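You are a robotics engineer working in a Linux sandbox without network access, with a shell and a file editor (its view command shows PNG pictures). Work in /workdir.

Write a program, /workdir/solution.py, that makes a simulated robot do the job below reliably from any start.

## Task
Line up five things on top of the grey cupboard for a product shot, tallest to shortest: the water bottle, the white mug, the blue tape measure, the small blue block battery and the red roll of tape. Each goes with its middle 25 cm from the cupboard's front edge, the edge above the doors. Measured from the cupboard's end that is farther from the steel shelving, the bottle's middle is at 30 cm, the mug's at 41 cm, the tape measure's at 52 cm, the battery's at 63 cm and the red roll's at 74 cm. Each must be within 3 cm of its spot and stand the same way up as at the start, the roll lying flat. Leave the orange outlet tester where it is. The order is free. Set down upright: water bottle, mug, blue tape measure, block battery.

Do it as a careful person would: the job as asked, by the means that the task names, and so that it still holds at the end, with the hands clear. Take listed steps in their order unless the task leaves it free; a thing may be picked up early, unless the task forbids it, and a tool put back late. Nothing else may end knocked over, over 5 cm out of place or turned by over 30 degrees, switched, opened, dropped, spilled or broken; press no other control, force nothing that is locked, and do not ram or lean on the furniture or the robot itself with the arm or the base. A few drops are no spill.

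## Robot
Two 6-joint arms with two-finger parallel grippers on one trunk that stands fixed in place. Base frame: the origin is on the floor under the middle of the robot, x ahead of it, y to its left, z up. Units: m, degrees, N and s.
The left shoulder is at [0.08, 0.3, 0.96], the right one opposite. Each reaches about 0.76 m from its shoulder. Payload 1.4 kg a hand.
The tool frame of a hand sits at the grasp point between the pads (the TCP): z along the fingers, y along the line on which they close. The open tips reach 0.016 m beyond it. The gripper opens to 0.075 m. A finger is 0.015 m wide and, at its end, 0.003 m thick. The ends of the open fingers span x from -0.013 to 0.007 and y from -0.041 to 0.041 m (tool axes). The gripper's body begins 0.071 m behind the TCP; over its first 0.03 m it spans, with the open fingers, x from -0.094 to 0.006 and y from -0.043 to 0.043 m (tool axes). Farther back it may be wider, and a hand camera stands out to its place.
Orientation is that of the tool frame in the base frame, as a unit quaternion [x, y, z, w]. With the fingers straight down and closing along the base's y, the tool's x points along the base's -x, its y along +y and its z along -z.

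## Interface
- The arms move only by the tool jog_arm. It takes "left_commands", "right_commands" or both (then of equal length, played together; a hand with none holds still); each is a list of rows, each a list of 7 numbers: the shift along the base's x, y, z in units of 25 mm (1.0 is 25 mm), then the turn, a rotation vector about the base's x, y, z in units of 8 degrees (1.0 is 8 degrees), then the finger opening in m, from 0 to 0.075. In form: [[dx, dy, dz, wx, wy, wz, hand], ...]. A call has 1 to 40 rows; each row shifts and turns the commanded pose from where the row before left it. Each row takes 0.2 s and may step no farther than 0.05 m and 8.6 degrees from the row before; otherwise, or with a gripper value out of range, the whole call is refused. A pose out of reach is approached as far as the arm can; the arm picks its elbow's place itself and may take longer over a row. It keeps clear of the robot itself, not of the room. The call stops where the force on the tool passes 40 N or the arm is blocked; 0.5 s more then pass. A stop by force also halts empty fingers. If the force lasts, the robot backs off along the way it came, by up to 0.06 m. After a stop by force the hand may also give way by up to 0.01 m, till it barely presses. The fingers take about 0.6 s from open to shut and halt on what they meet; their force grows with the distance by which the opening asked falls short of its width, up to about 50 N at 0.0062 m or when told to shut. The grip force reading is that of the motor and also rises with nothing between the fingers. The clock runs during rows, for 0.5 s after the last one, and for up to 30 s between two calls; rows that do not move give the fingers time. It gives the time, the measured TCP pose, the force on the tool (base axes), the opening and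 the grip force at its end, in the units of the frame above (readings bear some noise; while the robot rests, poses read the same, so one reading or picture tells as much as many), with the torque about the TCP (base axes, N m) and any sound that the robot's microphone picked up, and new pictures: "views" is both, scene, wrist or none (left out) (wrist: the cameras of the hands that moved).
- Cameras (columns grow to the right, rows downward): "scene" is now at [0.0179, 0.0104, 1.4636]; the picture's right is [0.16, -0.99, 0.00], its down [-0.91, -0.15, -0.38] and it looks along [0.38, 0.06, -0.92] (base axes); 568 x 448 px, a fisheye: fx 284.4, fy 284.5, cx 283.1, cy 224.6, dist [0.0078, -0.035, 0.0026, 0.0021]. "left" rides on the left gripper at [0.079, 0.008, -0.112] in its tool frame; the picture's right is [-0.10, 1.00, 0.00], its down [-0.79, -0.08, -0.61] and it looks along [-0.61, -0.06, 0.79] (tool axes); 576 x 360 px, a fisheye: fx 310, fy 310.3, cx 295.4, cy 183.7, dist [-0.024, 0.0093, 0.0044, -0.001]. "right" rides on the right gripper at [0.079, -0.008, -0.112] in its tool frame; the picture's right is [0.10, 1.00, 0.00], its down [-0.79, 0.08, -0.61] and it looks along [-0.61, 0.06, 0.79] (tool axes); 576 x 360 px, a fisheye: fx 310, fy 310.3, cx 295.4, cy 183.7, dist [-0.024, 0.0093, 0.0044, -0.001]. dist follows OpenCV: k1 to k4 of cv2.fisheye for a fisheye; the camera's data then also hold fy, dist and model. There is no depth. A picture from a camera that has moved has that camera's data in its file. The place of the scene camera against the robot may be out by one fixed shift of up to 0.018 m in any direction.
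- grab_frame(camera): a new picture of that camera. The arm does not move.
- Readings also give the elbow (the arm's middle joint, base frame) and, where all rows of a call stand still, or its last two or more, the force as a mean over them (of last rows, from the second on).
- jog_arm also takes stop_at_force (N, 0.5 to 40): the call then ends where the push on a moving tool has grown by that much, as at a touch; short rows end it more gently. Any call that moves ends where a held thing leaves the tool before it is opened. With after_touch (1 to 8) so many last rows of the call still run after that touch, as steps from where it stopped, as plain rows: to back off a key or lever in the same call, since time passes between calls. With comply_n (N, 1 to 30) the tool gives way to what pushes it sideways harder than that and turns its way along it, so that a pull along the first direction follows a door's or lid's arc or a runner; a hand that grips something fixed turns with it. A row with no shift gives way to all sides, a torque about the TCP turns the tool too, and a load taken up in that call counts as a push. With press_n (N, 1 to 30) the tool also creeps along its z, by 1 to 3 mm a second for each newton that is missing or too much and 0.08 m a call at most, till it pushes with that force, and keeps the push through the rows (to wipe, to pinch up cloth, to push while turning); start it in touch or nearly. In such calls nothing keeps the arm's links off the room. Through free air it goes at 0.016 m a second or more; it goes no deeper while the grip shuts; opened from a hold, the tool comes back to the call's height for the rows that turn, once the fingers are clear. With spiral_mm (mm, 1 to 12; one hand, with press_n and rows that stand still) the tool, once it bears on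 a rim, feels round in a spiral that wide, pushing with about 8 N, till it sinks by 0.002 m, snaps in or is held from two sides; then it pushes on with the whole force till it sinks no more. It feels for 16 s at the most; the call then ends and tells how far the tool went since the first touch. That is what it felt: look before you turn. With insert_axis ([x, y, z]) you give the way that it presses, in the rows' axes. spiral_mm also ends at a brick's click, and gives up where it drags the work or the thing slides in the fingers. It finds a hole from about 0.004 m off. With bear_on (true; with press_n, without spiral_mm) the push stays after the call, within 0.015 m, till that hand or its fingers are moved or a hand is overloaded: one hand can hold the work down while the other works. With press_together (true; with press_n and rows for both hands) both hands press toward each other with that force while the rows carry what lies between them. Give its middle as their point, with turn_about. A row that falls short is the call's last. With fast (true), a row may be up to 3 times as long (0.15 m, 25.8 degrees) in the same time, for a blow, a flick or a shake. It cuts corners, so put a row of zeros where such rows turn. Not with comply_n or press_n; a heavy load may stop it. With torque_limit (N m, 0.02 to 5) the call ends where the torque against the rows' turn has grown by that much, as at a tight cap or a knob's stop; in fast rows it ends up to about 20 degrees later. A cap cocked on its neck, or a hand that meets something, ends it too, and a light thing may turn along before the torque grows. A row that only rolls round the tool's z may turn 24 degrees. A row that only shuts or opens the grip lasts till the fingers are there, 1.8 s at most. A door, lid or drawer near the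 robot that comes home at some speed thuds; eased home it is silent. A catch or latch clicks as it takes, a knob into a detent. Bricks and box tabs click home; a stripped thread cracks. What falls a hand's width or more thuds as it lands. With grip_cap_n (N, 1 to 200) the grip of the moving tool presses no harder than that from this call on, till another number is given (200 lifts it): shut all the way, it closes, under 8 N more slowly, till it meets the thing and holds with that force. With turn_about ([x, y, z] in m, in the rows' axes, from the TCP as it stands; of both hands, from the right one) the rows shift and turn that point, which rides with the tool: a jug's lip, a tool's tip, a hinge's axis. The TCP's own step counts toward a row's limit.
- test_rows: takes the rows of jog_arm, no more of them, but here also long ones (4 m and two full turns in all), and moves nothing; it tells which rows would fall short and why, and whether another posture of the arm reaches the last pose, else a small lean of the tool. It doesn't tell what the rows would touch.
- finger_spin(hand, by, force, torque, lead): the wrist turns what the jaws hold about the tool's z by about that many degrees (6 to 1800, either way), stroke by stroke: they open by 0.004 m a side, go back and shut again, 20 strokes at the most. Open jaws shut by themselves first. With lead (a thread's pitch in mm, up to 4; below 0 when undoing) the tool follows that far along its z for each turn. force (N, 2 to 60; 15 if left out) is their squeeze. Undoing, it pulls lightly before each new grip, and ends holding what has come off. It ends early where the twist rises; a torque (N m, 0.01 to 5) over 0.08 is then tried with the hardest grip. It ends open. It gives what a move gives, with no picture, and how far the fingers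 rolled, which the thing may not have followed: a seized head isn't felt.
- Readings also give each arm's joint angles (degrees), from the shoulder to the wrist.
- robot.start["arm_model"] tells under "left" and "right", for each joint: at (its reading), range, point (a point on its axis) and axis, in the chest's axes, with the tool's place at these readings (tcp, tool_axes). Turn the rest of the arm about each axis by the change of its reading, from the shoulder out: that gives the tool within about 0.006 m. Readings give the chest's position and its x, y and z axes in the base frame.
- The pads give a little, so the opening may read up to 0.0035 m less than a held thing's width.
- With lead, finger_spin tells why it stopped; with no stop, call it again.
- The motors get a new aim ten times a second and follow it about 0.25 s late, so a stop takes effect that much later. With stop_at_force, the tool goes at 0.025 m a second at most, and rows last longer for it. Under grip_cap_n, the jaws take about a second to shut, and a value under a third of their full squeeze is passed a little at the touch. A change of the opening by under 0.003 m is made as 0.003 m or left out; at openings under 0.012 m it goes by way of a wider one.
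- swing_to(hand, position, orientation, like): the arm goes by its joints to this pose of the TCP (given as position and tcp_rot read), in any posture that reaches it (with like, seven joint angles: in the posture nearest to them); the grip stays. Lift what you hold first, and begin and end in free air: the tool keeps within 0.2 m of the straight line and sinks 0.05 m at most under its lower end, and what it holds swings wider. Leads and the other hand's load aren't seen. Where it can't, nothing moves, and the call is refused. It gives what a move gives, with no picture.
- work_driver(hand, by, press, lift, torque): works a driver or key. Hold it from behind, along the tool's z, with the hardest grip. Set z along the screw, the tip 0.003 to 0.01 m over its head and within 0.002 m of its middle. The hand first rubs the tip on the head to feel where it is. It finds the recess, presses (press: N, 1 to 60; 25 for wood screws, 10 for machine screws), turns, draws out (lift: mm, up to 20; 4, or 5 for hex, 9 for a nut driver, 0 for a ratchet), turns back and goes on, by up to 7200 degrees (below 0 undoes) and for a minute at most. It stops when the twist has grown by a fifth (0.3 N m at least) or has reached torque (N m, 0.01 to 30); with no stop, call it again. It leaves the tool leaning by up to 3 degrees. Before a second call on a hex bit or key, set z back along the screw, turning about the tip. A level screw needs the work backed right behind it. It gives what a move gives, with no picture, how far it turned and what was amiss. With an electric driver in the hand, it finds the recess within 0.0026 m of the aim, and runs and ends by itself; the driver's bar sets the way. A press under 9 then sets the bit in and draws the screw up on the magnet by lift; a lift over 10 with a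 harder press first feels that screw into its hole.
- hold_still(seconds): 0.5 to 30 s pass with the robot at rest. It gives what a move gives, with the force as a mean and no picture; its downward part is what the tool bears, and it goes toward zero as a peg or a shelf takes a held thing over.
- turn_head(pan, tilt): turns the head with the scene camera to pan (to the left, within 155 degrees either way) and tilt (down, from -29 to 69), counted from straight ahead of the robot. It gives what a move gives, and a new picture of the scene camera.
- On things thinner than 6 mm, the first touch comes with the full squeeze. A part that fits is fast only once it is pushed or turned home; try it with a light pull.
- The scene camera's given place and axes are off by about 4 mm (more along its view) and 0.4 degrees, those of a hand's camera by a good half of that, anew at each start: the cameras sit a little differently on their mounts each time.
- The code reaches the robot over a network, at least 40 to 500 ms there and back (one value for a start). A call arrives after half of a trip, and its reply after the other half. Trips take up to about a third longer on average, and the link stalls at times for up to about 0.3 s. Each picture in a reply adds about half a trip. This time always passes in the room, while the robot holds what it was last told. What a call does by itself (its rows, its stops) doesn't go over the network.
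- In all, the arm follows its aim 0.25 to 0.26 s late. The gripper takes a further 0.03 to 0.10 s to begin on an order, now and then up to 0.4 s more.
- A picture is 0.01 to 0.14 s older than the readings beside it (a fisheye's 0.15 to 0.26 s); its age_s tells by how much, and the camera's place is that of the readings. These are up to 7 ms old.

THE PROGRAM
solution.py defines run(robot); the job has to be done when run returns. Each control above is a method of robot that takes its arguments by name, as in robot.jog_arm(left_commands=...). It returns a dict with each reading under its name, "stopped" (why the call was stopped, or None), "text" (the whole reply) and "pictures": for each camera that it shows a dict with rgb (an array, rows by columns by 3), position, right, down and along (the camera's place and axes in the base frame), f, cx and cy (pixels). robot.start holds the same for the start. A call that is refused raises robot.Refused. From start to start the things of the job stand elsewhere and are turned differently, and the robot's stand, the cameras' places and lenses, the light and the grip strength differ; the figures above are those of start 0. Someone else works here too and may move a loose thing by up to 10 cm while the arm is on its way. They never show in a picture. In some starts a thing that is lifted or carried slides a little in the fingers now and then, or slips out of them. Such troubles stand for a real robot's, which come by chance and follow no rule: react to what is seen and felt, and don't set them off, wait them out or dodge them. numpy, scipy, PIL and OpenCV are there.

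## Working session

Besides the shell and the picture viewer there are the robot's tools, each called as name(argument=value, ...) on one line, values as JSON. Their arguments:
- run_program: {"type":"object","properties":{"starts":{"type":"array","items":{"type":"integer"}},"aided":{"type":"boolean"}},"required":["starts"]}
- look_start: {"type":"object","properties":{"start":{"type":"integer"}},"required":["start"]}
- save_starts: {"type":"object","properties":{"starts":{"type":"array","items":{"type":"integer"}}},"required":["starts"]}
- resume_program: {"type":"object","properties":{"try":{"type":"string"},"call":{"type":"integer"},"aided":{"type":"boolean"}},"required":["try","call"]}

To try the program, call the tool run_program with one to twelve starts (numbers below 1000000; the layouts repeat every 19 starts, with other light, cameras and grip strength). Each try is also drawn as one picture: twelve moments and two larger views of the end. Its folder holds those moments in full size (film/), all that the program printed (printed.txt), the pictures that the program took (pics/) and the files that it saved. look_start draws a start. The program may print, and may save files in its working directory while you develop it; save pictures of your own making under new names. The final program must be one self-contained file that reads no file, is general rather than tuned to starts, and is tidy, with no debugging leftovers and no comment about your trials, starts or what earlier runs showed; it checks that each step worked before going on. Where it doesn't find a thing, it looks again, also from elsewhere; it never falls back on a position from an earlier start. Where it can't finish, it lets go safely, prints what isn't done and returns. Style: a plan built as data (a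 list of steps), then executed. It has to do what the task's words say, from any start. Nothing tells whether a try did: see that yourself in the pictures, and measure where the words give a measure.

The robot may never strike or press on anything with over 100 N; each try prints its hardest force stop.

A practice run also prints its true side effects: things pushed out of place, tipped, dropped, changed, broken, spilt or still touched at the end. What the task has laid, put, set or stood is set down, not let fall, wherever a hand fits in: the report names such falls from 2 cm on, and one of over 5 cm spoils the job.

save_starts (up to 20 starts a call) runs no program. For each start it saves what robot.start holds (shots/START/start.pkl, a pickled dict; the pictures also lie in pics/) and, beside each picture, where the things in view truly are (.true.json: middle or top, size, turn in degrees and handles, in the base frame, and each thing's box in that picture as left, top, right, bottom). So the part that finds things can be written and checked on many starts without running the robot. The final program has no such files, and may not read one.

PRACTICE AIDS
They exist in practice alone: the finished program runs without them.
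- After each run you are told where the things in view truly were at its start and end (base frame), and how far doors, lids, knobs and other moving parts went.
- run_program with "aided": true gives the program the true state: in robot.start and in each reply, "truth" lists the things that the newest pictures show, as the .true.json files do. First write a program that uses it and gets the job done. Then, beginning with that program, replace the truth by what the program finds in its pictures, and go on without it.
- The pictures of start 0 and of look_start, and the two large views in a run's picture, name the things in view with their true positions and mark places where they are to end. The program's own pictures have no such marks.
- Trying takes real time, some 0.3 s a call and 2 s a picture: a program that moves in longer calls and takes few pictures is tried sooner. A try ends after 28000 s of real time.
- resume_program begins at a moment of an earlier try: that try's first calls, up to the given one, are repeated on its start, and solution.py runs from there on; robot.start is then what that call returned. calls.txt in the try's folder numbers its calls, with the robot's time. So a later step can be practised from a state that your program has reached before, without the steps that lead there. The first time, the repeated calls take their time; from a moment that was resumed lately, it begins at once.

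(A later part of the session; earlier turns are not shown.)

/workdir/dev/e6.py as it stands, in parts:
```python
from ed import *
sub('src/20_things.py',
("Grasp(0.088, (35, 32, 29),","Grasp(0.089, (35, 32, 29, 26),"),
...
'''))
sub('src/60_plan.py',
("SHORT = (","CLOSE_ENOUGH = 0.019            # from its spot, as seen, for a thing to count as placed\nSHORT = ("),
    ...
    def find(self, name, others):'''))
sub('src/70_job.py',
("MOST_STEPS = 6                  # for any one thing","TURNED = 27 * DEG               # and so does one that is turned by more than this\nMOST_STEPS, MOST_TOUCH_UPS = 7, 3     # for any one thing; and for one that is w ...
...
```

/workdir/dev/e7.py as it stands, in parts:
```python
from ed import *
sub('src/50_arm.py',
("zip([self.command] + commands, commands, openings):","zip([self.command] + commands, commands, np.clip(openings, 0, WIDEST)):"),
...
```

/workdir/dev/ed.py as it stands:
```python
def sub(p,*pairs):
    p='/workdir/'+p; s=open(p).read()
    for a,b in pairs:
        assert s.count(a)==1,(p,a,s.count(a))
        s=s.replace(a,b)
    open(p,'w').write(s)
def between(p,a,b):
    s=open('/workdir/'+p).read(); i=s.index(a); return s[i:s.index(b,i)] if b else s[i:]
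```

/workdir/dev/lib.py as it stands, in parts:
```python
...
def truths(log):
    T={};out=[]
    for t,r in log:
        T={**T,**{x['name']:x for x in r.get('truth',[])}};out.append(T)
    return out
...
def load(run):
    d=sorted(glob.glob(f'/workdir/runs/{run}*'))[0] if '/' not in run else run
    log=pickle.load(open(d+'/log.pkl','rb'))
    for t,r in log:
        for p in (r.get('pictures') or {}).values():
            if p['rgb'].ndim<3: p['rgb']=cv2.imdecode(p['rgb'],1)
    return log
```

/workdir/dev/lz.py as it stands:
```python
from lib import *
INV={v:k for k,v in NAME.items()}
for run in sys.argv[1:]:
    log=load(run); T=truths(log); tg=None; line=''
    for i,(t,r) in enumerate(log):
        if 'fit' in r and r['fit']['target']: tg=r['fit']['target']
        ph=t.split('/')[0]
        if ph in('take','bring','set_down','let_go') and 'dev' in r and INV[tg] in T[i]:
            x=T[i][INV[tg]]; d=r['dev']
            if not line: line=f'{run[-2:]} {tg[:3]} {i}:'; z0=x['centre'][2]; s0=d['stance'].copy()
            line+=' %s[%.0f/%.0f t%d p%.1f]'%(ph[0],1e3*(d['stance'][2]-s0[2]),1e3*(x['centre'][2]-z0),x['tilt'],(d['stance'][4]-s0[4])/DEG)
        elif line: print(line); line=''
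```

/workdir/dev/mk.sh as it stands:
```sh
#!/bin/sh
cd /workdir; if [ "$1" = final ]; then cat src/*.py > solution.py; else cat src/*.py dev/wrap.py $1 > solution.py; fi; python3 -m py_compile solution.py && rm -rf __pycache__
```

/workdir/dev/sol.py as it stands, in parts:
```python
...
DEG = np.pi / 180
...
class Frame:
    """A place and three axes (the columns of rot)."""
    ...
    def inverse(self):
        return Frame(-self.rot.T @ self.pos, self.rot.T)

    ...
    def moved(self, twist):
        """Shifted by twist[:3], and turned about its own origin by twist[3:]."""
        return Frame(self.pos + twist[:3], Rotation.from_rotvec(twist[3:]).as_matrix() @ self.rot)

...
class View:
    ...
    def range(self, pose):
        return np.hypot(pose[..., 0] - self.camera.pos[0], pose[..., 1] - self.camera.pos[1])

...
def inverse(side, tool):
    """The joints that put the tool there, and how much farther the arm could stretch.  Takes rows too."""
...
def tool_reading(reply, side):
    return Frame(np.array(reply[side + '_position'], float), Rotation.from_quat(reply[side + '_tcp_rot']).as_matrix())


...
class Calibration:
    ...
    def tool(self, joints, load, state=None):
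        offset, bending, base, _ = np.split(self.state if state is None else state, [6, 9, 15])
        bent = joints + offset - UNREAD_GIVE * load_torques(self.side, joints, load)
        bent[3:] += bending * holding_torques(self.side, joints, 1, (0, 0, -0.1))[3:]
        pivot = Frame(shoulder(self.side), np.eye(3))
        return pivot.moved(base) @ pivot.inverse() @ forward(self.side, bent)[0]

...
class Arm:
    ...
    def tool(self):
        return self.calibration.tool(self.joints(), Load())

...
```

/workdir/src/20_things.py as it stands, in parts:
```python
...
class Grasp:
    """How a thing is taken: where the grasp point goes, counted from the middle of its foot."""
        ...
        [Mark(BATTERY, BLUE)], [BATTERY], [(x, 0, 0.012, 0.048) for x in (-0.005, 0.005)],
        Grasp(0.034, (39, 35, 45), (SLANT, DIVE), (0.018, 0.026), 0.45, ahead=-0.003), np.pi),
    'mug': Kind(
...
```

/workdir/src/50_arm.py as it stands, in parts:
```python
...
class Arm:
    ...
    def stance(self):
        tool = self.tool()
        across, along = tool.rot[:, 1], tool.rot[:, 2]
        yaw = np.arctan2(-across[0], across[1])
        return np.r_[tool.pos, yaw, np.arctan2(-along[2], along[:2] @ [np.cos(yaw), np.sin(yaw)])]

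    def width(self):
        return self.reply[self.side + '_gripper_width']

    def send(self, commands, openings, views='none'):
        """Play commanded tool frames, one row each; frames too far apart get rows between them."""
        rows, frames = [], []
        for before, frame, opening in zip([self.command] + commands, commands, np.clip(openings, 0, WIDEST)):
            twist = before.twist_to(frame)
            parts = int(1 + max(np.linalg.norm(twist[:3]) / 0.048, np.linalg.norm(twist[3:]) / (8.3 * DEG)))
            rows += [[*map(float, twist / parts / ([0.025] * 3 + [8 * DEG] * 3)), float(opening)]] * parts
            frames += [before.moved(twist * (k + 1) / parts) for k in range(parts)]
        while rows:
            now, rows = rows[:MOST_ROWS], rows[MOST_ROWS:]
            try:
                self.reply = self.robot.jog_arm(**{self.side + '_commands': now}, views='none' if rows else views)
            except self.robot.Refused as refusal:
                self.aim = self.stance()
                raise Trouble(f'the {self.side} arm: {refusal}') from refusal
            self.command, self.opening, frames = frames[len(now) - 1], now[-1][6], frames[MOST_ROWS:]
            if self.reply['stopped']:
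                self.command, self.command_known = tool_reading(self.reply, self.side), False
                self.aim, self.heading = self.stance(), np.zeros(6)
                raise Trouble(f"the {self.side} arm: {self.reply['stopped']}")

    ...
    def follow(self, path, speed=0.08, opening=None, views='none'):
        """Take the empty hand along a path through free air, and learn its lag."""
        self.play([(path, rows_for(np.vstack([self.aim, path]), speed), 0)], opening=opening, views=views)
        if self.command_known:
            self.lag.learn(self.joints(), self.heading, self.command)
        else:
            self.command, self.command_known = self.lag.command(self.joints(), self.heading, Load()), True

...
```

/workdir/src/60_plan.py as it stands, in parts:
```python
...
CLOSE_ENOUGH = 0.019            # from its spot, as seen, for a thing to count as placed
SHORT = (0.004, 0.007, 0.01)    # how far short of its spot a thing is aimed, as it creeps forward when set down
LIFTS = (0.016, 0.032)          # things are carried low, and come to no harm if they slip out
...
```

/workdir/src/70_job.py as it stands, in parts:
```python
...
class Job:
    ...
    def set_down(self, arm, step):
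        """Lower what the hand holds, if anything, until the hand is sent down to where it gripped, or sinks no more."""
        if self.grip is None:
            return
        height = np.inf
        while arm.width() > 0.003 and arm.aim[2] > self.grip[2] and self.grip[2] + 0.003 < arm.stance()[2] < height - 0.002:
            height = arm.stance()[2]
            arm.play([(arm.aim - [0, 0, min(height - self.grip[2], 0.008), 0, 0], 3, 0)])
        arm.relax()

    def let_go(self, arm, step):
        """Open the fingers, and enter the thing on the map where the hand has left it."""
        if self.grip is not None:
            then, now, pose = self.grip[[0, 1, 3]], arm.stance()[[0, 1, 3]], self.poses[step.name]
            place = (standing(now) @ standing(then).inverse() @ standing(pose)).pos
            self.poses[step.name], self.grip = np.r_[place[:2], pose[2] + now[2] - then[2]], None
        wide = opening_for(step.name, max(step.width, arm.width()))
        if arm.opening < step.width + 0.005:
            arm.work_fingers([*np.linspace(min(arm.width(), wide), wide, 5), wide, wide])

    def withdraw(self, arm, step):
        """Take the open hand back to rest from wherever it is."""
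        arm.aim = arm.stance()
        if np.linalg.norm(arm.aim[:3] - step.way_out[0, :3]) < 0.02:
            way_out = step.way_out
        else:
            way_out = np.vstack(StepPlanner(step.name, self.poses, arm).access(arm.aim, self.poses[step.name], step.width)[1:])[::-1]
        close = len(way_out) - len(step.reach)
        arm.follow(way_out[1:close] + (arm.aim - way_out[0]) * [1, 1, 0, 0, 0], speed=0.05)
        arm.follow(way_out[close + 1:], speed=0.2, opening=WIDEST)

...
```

```bash
cd /workdir/dev; export OMP_NUM_THREADS=1 OPENBLAS_NUM_THREADS=1; grep "PLAN\|MAP" ../runs/016_start14/notes.txt | tail -7 | cut -c1-170;  grep -E "^  (79|8[0-3]) " ../runs/016_start14/notes.txt | cut -c1-150; cat > t5.py <<'E'
from lib import *
log=load('016_start14'); r=log[80][1]; rows=np.array(r['args']['right_commands']); print((np.cumsum(rows[:,2])*25).round(0))
for run in ('016_start14','016_start0','016_start5'):
  log=load(run)
  for i,(t,r) in enumerate(log):
    if t=='bring':
        rows=np.array([v for k,v in r['args'].items() if 'commands' in k][0]); print(run,i,'peak commanded rise',(np.cumsum(rows[:,2])*25).max().round())
E
python3 t5.py; python3 lz.py 016_start12 016_start28 016_start5 | grep bat
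```

```text
MAP 44 cup 477,-196,0 wat 724,0,0 red 524,-116,50 out 570,179,178 tap 541,-337,3 bat 558,-506,137 mug 708,-111,0
MAP 55 cup 477,-196,0 wat 724,0,0 red 524,-116,50 out 570,179,178 bat 558,-506,137 mug 708,-111,0 tap 558,-322,10
PLAN tap r 1.9 y10>20 p33 | bat r 0.9 y-43>0 p35 | red r 3.3 y10>-10 p39
MAP 65 cup 477,-196,0 wat 724,0,0 red 524,-116,50 out 570,179,178 tap 718,-215,17 bat 558,-506,137 mug 708,-111,0
MAP 75 cup 477,-196,0 wat 724,0,0 red 524,-116,50 out 570,179,178 tap 718,-215,20 bat 725,-327,179 mug 707,-111,0
MAP 85 cup 477,-196,0 wat 724,-1,0 red 730,-435,30 out 570,179,178 tap 718,-215,22 bat 726,-327,178 mug 709,-112,0
PLAN 
  79 take r t259 aim [ 515 -117  898   10   39] err [-1.3 -0.3 -2.4  0.1  0.5] w59.6 F [-3 -1  1] sl174
  81 set_down r t267 aim [ 707 -432  894  -10   42] err [ -1.1   1.4 -15.3  -0.1   1.6] w0.0 F [ 9 -3 -2] sl1
  82 let_go r t270 aim [ 707 -432  894  -10   42] err [ 3.1 -0.5  6.4 -0.3 -1.1] w75.0 F [-2  0  0] sl2
  83 withdraw r t273 aim [ 651 -422  948  -10   39] err [ 9.7 -1.1 30.4  0.3 -6.1] w75.0 F [-5  2 -2] sl54
[ 1.  4. 16. 22. 27. 30. 28. 22. 18. 18. 18. 18. 18. 18. 18. 18. 18. 17. 17. 17. 17. 17. 17. 16. 16. 16. 16. 16. 15. 15. 15. 15. 15. 31. 26. 20. 18. 14. 10. 10.]
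016_start14 18 peak commanded rise 96.0
016_start14 29 peak commanded rise 63.0
016_start14 39 peak commanded rise 30.0
016_start14 50 peak commanded rise 49.0
016_start14 60 peak commanded rise 47.0
016_start14 70 peak commanded rise 30.0
016_start14 80 peak commanded rise 31.0
016_start0 18 peak commanded rise 80.0
016_start0 28 peak commanded rise 62.0
016_start0 38 peak commanded rise 59.0
016_start0 48 peak commanded rise 30.0
016_start0 58 peak commanded rise 29.0
016_start5 18 peak commanded rise 97.0
016_start5 28 peak commanded rise 73.0
016_start5 38 peak commanded rise 74.0
016_start5 48 peak commanded rise 31.0
016_start5 58 peak commanded rise 34.0
12 bat 61: t[0/0 t0 p0.0] b[12/1 t3 p-3.5] s[13/1 t4 p-4.3] l[13/0 t0 p-4.3]
28 bat 37: t[0/0 t0 p0.0] b[16/1 t4 p-3.6] s[17/1 t4 p-3.9] l[17/0 t0 p-3.9]
t5 bat 47: t[0/0 t0 p0.0] b[14/2 t10 p-3.9] s[16/2 t10 p-4.1] l[16/0 t0 p-4.3]
```

```bash
cd /workdir/dev; export OMP_NUM_THREADS=1 OPENBLAS_NUM_THREADS=1; cat > t6.py <<'E'
from lib import *
for run,a in (('016_start14',80),('012_start14',74)):
    log=load(run); T=truths(log)
    cmd=Frame(*log[a-1][1]['dev']['command']); rows=np.array(log[a][1]['args']['right_commands'])
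    for k,row in enumerate(rows):
        cmd=cmd.moved(row[:6]*([.025]*3+[8*DEG]*3)); q,sl=inverse('right',cmd)
        if k>=27: print(k+1,(cmd.pos*1e3).round(),(q/DEG).round(1),round(sl*1e3,1))
    for i in range(a,a+5):
        t,r=log[i]; tool=tool_reading(r,'right'); q,sl=inverse('right',tool)
        c=inverse('right',Frame(*r['dev']['command']))[0]/DEG if 'dev' in r else None
        print(i,t,(tool.pos*1e3).round(),(q/DEG).round(1),r['right_joint angles'],round(sl*1e3,1),'cmd',None if c is None else c.round(1),r['right_ft_force'],T[i]['insulating tape']['centre'])
    print(log[a][1]['text'][:900])
E
python3 t6.py
```

```text
28 [ 690. -415.  897.] [-11.1  58.   33.3  42.2  -2.5   1.4] 21.6
29 [ 695. -424.  897.] [-11.8  61.1  27.4  45.   -2.6   1.3] 14.7
30 [ 700. -431.  896.] [-12.3  64.2  21.6  47.8  -2.6   1.2] 9.2
31 [ 703. -436.  896.] [-12.7  67.   16.2  50.4  -2.7   1.2] 5.1
32 [ 705. -440.  896.] [-13.   69.2  11.7  52.6  -2.7   1.2] 2.7
33 [ 705. -441.  896.] [-13.   70.2   9.7  53.6  -2.7   1.2] 1.9
34 [ 707. -441.  913.] [-13.   67.7  12.1  51.9  -2.7   1.2] 2.9
35 [ 707. -441.  907.] [-13.1  66.9  15.   49.8  -2.7   1.2] 4.4
36 [ 708. -441.  901.] [-13.1  66.4  17.3  48.   -2.7   1.2] 5.9
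37 [ 708. -441.  899.] [-13.1  66.2  18.2  47.3  -2.7   1.2] 6.5
38 [ 706. -441.  895.] [-13.1  66.3  18.6  47.2  -2.7   1.2] 6.7
39 [ 705. -441.  891.] [-13.1  66.4  18.9  47.2  -2.7   1.2] 7.0
40 [ 705. -441.  891.] [-13.1  66.4  18.9  47.2  -2.7   1.2] 7.0
80 bring [ 700. -436.  883.] [-12.8  71.    9.9  55.   -3.1   1. ] [-12.8, 71.2, 0.0, 23.2, 41.6, 87.0, 1.1] 1.9 cmd None [1.3, 0.8, -0.4] [0.718, -0.436, 0.889]
81 set_down [ 698. -435.  868.] [-12.8  74.5   5.3  57.6  -3.    1.2] [-12.8, 73.7, 0.0, 20.7, 43.1, 87.0, 1.2] 0.6 cmd [-12.7  71.   10.   54.7  -2.6   1.2] [8.7, -2.7, -1.7] [0.718, -0.436, 0.889]
82 let_go [ 703. -437.  889.] [-12.7  70.7   9.7  54.3  -2.6   1.2] [-12.7, 71.0, 0.0, 22.8, 41.0, 87.4, 1.2] 1.9 cmd [-12.7  71.   10.   54.7  -2.6   1.2] [-2.4, 0.0, -0.2] [0.718, -0.436, 0.889]
83 withdraw [ 655. -427.  966.] [-12.9  40.6  52.9  33.6  -2.9   0.9] [-12.8, 40.6, 0.0, 66.5, 20.0, 87.2, 0.9] 53.9 cmd [-13.1  42.4  51.6  38.8  -2.7   1.4] [-4.8, 2.0, -1.5] [0.718, -0.436, 0.889]
84 withdraw [ 226. -422. 1010.] [-39.9 -37.  113.   69.3  -5.   -2.2] [-39.9, -37.0, 0.0, 126.8, 55.5, 85.0, -2.2] 231.2 cmd [-38.2 -38.9 108.8  68.9  -4.7  -1.3] [2.1, 0.3, -2.1] [0.718, -0.436, 0.889]
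clock: 265.9
left_position: [0.231, 0.436, 1.0656]
left_tcp_rot: [-0.241, 0.88, 0.108, 0.395]
left_ft_force: [0.9, 0.8, 0.2]
left_wrist_torque: [0.03, -0.02, -0.01]
left_gripper_width: 0.0735
left_grip_force: 0.0
left_joint angles: [-44.4, -42.7, 0.0, 121.9, 53.3, 79.9, -9.1]
left_elbow: [-0.0539, 0.1891, 1.154]
right_position: [0.6999, -0.436, 0.8829]
right_tcp_rot: [0.102, 0.921, -0.014, 0.376]
right_ft_force: [1.3, 0.8, -0.4]
right_wrist_torque: [0.03, 0.12, -0.04]
right_gripper_width: 0.0
right_grip_force: 41.6
right_joint angles: [-12.8, 71.2, 0.0, 23.2, 41.6, 87.0, 1.1]
right_elbow: [0.323, -0.36, 1.0449]
right joints allow a turn about the tool's z of: [120.0, -120.0]
chest position: [-0.0, 0.0001, 0.96]
chest axes: [[1.0, 0.0, 0.0], [0.0, 1.0, 0.0], [0.0, 0.0, 1.0]]
head pan, tilt: [-12.1, 45.0]
stopped in row 33 (right hand): the held thing left the tool; the commanded pose is n
28 [ 694. -429.  900.] [-12.3  61.   27.1  45.3  -2.8   1.1] 14.4
29 [ 698. -435.  899.] [-12.7  63.7  22.   47.8  -2.7   1.2] 9.4
30 [ 701. -439.  899.] [-12.9  66.1  17.2  50.1  -2.6   1.3] 5.8
31 [ 703. -441.  899.] [-13.1  67.9  13.6  51.8  -2.6   1.3] 3.6
32 [ 704. -442.  899.] [-13.2  68.7  12.2  52.5  -2.6   1.3] 2.9
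33 [ 706. -442.  916.] [-13.2  66.2  14.4  50.8  -2.6   1.3] 4.1
34 [ 706. -442.  910.] [-13.2  65.6  16.9  48.9  -2.6   1.3] 5.6
35 [ 706. -442.  904.] [-13.2  65.2  19.   47.2  -2.6   1.3] 7.1
36 [ 706. -442.  902.] [-13.2  65.1  19.8  46.6  -2.6   1.3] 7.7
37 [ 705. -442.  898.] [-13.2  65.2  20.2  46.5  -2.6   1.3] 8.0
38 [ 704. -442.  894.] [-13.2  65.3  20.6  46.5  -2.6   1.3] 8.3
39 [ 704. -442.  894.] [-13.2  65.3  20.6  46.5  -2.6   1.3] 8.3
74 bring [ 708. -441.  905.] [-13.   64.5  20.8  45.3  -2.4   1.4] [-12.9, 64.3, 0.0, 34.9, 31.3, 87.6, 1.4] 8.5 cmd None [0.7, 0.3, -0.1] [0.703, -0.443, 0.889]
75 set_down [ 708. -442.  908.] [-13.   63.6  22.1  44.4  -2.3   1.5] [-13.1, 63.6, 0.0, 35.9, 30.7, 87.5, 1.4] 9.6 cmd [-13.1  64.3  20.7  45.3  -2.5   1.2] [3.6, -0.3, -0.7] [0.703, -0.443, 0.889]
76 let_go [ 708. -442.  912.] [-13.   64.3  19.9  46.   -2.3   1.5] [-13.1, 64.4, 0.0, 33.4, 32.4, 87.6, 1.4] 7.7 cmd [-13.1  64.3  20.7  45.3  -2.5   1.2] [2.5, -0.7, 0.8] [0.703, -0.443, 0.889]
77 withdraw [ 645. -432.  958.] [-13.6  41.4  50.8  38.5  -2.9   1.5] [-13.6, 41.4, 0.0, 64.5, 24.7, 87.2, 1.5] 49.9 cmd [-13.7  40.9  49.8  39.2  -3.1   1.3] [-2.8, 0.8, -3.9] [0.703, -0.443, 0.889]
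78 withdraw [ 242. -420. 1052.] [-35.9 -38.8 107.1  69.5  -3.2   0.3] [-35.8, -38.7, 0.0, 120.8, 55.8, 86.8, 0.3] 209.3 cmd [-37.7 -39.3 108.9  69.1  -4.7  -1.2] [-0.3, 0.2, -2.2] [0.703, -0.443, 0.889]
clock: 254.0
left_position: [0.2329, 0.4334, 1.0644]
left_tcp_rot: [-0.242, 0.879, 0.109, 0.397]
left_ft_force: [-0.2, -0.5, 0.7]
left_wrist_torque: [0.01, -0.04, 0.04]
left_gripper_width: 0.0744
left_grip_force: 0.0
left_joint angles: [-43.0, -43.2, 0.0, 122.5, 52.7, 80.9, -8.1]
left_elbow: [-0.058, 0.1899, 1.1519]
right_position: [0.7083, -0.4409, 0.9053]
right_tcp_rot: [0.105, 0.902, -0.023, 0.418]
right_ft_force: [0.7, 0.3, -0.1]
right_wrist_torque: [-0.04, -0.04, 0.03]
right_gripper_width: 0.0
right_grip_force: 38.0
right_joint angles: [-12.9, 64.3, 0.0, 34.9, 31.3, 87.6, 1.4]
right_elbow: [0.311, -0.358, 1.0749]
right joints allow a turn about the tool's z of: [110.0, -120.0]
chest position: [-0.0, 0.0001, 0.96]
chest axes: [[1.0, 0.0, 0.0], [0.0, 1.0, 0.0], [0.0, 0.0, 1.0]]
head pan, tilt: [-12.3, 45.0]
stopped in row 39 (right hand): the held thing left the tool; the commanded po
```

```bash
cd /workdir/dev; cat > e8.py <<'E'
from ed import *
sub('src/20_things.py',("Grasp(0.034, (39, 35, 45),","Grasp(0.031, (39, 36, 45),"))
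sub('src/60_plan.py',
("SHORT = (0.004, 0.007, 0.01)    # how far short of its spot a thing is aimed, as it creeps forward when set down",
 "SHORT = (0.004, 0.007, 0.01, 0.013)     # aims short of a spot: things creep forward when set down, and reach is scarce"))
sub('src/50_arm.py',
('''    def send(self''','''    def shut_on_nothing(self):
        return self.width() < 0.003

    def send(self'''))
sub('src/70_job.py',
('''        if self.grip is None:
            return
        height = np.inf
        while arm.width() > 0.003 and arm.aim[2]''','''        if self.grip is None or arm.shut_on_nothing():
            return
        height = np.inf
        while arm.aim[2]'''),
('''"""Open the fingers, and enter the thing on the map where the hand has left it."""''',
 '''"""Enter the thing on the map where the hand has left it, and open the fingers if they hold it."""'''),
("        if arm.opening < step.width + 0.005:","        if arm.opening < step.width + 0.005 and not arm.shut_on_nothing():"),
('''        """Take the open hand back to rest from wherever it is."""
        arm.aim = arm.stance()
''','''        """Take the empty hand back to rest.  One that has lost its thing rises first: that may stand anywhere near."""
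        arm.aim = arm.stance()
        if arm.shut_on_nothing():
            arm.follow([arm.aim + [-0.015, 0, 0.035, 0, 0]], speed=0.05)
            arm.aim = arm.stance()
'''))
E
python3 e8.py; ./mk.sh; sed -n '/def set_down/,/def attempt/p' ../src/70_job.py
```

```text
    def set_down(self, arm, step):
        """Lower what the hand holds, if anything, until the hand is sent down to where it gripped, or sinks no more."""
        if self.grip is None or arm.shut_on_nothing():
            return
        height = np.inf
        while arm.aim[2] > self.grip[2] and self.grip[2] + 0.003 < arm.stance()[2] < height - 0.002:
            height = arm.stance()[2]
            arm.play([(arm.aim - [0, 0, min(height - self.grip[2], 0.008), 0, 0], 3, 0)])
        arm.relax()

    def let_go(self, arm, step):
        """Enter the thing on the map where the hand has left it, and open the fingers if they hold it."""
        if self.grip is not None:
            then, now, pose = self.grip[[0, 1, 3]], arm.stance()[[0, 1, 3]], self.poses[step.name]
            place = (standing(now) @ standing(then).inverse() @ standing(pose)).pos
            self.poses[step.name], self.grip = np.r_[place[:2], pose[2] + now[2] - then[2]], None
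        wide = opening_for(step.name, max(step.width, arm.width()))
        if arm.opening < step.width + 0.005 and not arm.shut_on_nothing():
            arm.work_fingers([*np.linspace(min(arm.width(), wide), wide, 5), wide, wide])

    def withdraw(self, arm, step):
        """Take the empty hand back to rest.  One that has lost its thing rises first: that may stand anywhere near."""
        arm.aim = arm.stance()
        if arm.shut_on_nothing():
            arm.follow([arm.aim + [-0.015, 0, 0.035, 0, 0]], speed=0.05)
            arm.aim = arm.stance()
        if np.linalg.norm(arm.aim[:3] - step.way_out[0, :3]) < 0.02:
            way_out = step.way_out
        else:
            way_out = np.vstack(StepPlanner(step.name, self.poses, arm).access(arm.aim, self.poses[step.name], step.width)[1:])[::-1]
        close = len(way_out) - len(step.reach)
        arm.follow(way_out[1:close] + (arm.aim - way_out[0]) * [1, 1, 0, 0, 0], speed=0.05)
        arm.follow(way_out[close + 1:], speed=0.2, opening=WIDEST)

    def attempt(self, step, *phases):
```

```bash
cd /workdir && ls && ls src dev && wc -l src/*.py && cat dev/mk.sh && cat dev/e8.py
```

```text
dev
pics
runs
shots
solution.py
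src
start0
dev:
an.py
base.py
bl.py
bl2.py
bl3.py
cal.pkl
cal.py
e1.py
e2.py
e3.py
e4.py
e5.py
e6.py
e7.py
e8.py
ed.py
hv.py
kin0.py
lagfit.py
lagrows.pkl
layouts.pkl
lf2.py
lf3.py
lib.py
lines.py
lz.py
mem.py
mg.py
mk.sh
mv.py
ov.py
pe.py
rp.py
rq.py
rw.py
shape.py
sheet.py
show.py
sm.py
sol.py
sv.py
t.py
t2.py
t3.py
t4.py
t5.py
t6.py
tp.py
tr.py
ts.py
wrap.py
x1.py
x2.py
yw.py

src:
00_head.py
10_geometry.py
20_things.py
30_vision.py
40_kinematics.py
50_arm.py
60_plan.py
70_job.py
   21 src/00_head.py
   64 src/10_geometry.py
  107 src/20_things.py
  322 src/30_vision.py
   81 src/40_kinematics.py
  218 src/50_arm.py
  280 src/60_plan.py
  269 src/70_job.py
 1362 total
#!/bin/sh
cd /workdir; if [ "$1" = final ]; then cat src/*.py > solution.py; else cat src/*.py dev/wrap.py $1 > solution.py; fi; python3 -m py_compile solution.py && rm -rf __pycache__
from ed import *
sub('src/20_things.py',("Grasp(0.034, (39, 35, 45),","Grasp(0.031, (39, 36, 45),"))
sub('src/60_plan.py',
("SHORT = (0.004, 0.007, 0.01)    # how far short of its spot a thing is aimed, as it creeps forward when set down",
 "SHORT = (0.004, 0.007, 0.01, 0.013)     # aims short of a spot: things creep forward when set down, and reach is scarce"))
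sub('src/50_arm.py',
('''    def send(self''','''    def shut_on_nothing(self):
        return self.width() < 0.003

    def send(self'''))
sub('src/70_job.py',
('''        if self.grip is None:
            return
        height = np.inf
        while arm.width() > 0.003 and arm.aim[2]''','''        if self.grip is None or arm.shut_on_nothing():
            return
        height = np.inf
        while arm.aim[2]'''),
('''"""Open the fingers, and enter the thing on the map where the hand has left it."""''',
 '''"""Enter the thing on the map where the hand has left it, and open the fingers if they hold it."""'''),
("        if arm.opening < step.width + 0.005:","        if arm.opening < step.width + 0.005 and not arm.shut_on_nothing():"),
('''        """Take the open hand back to rest from wherever it is."""
        arm.aim = arm.stance()
''','''        """Take the empty hand back to rest.  One that has lost its thing rises first: that may stand anywhere near."""
        arm.aim = arm.stance()
        if arm.shut_on_nothing():
            arm.follow([arm.aim + [-0.015, 0, 0.035, 0, 0]], speed=0.05)
            arm.aim = arm.stance()
'''))
```

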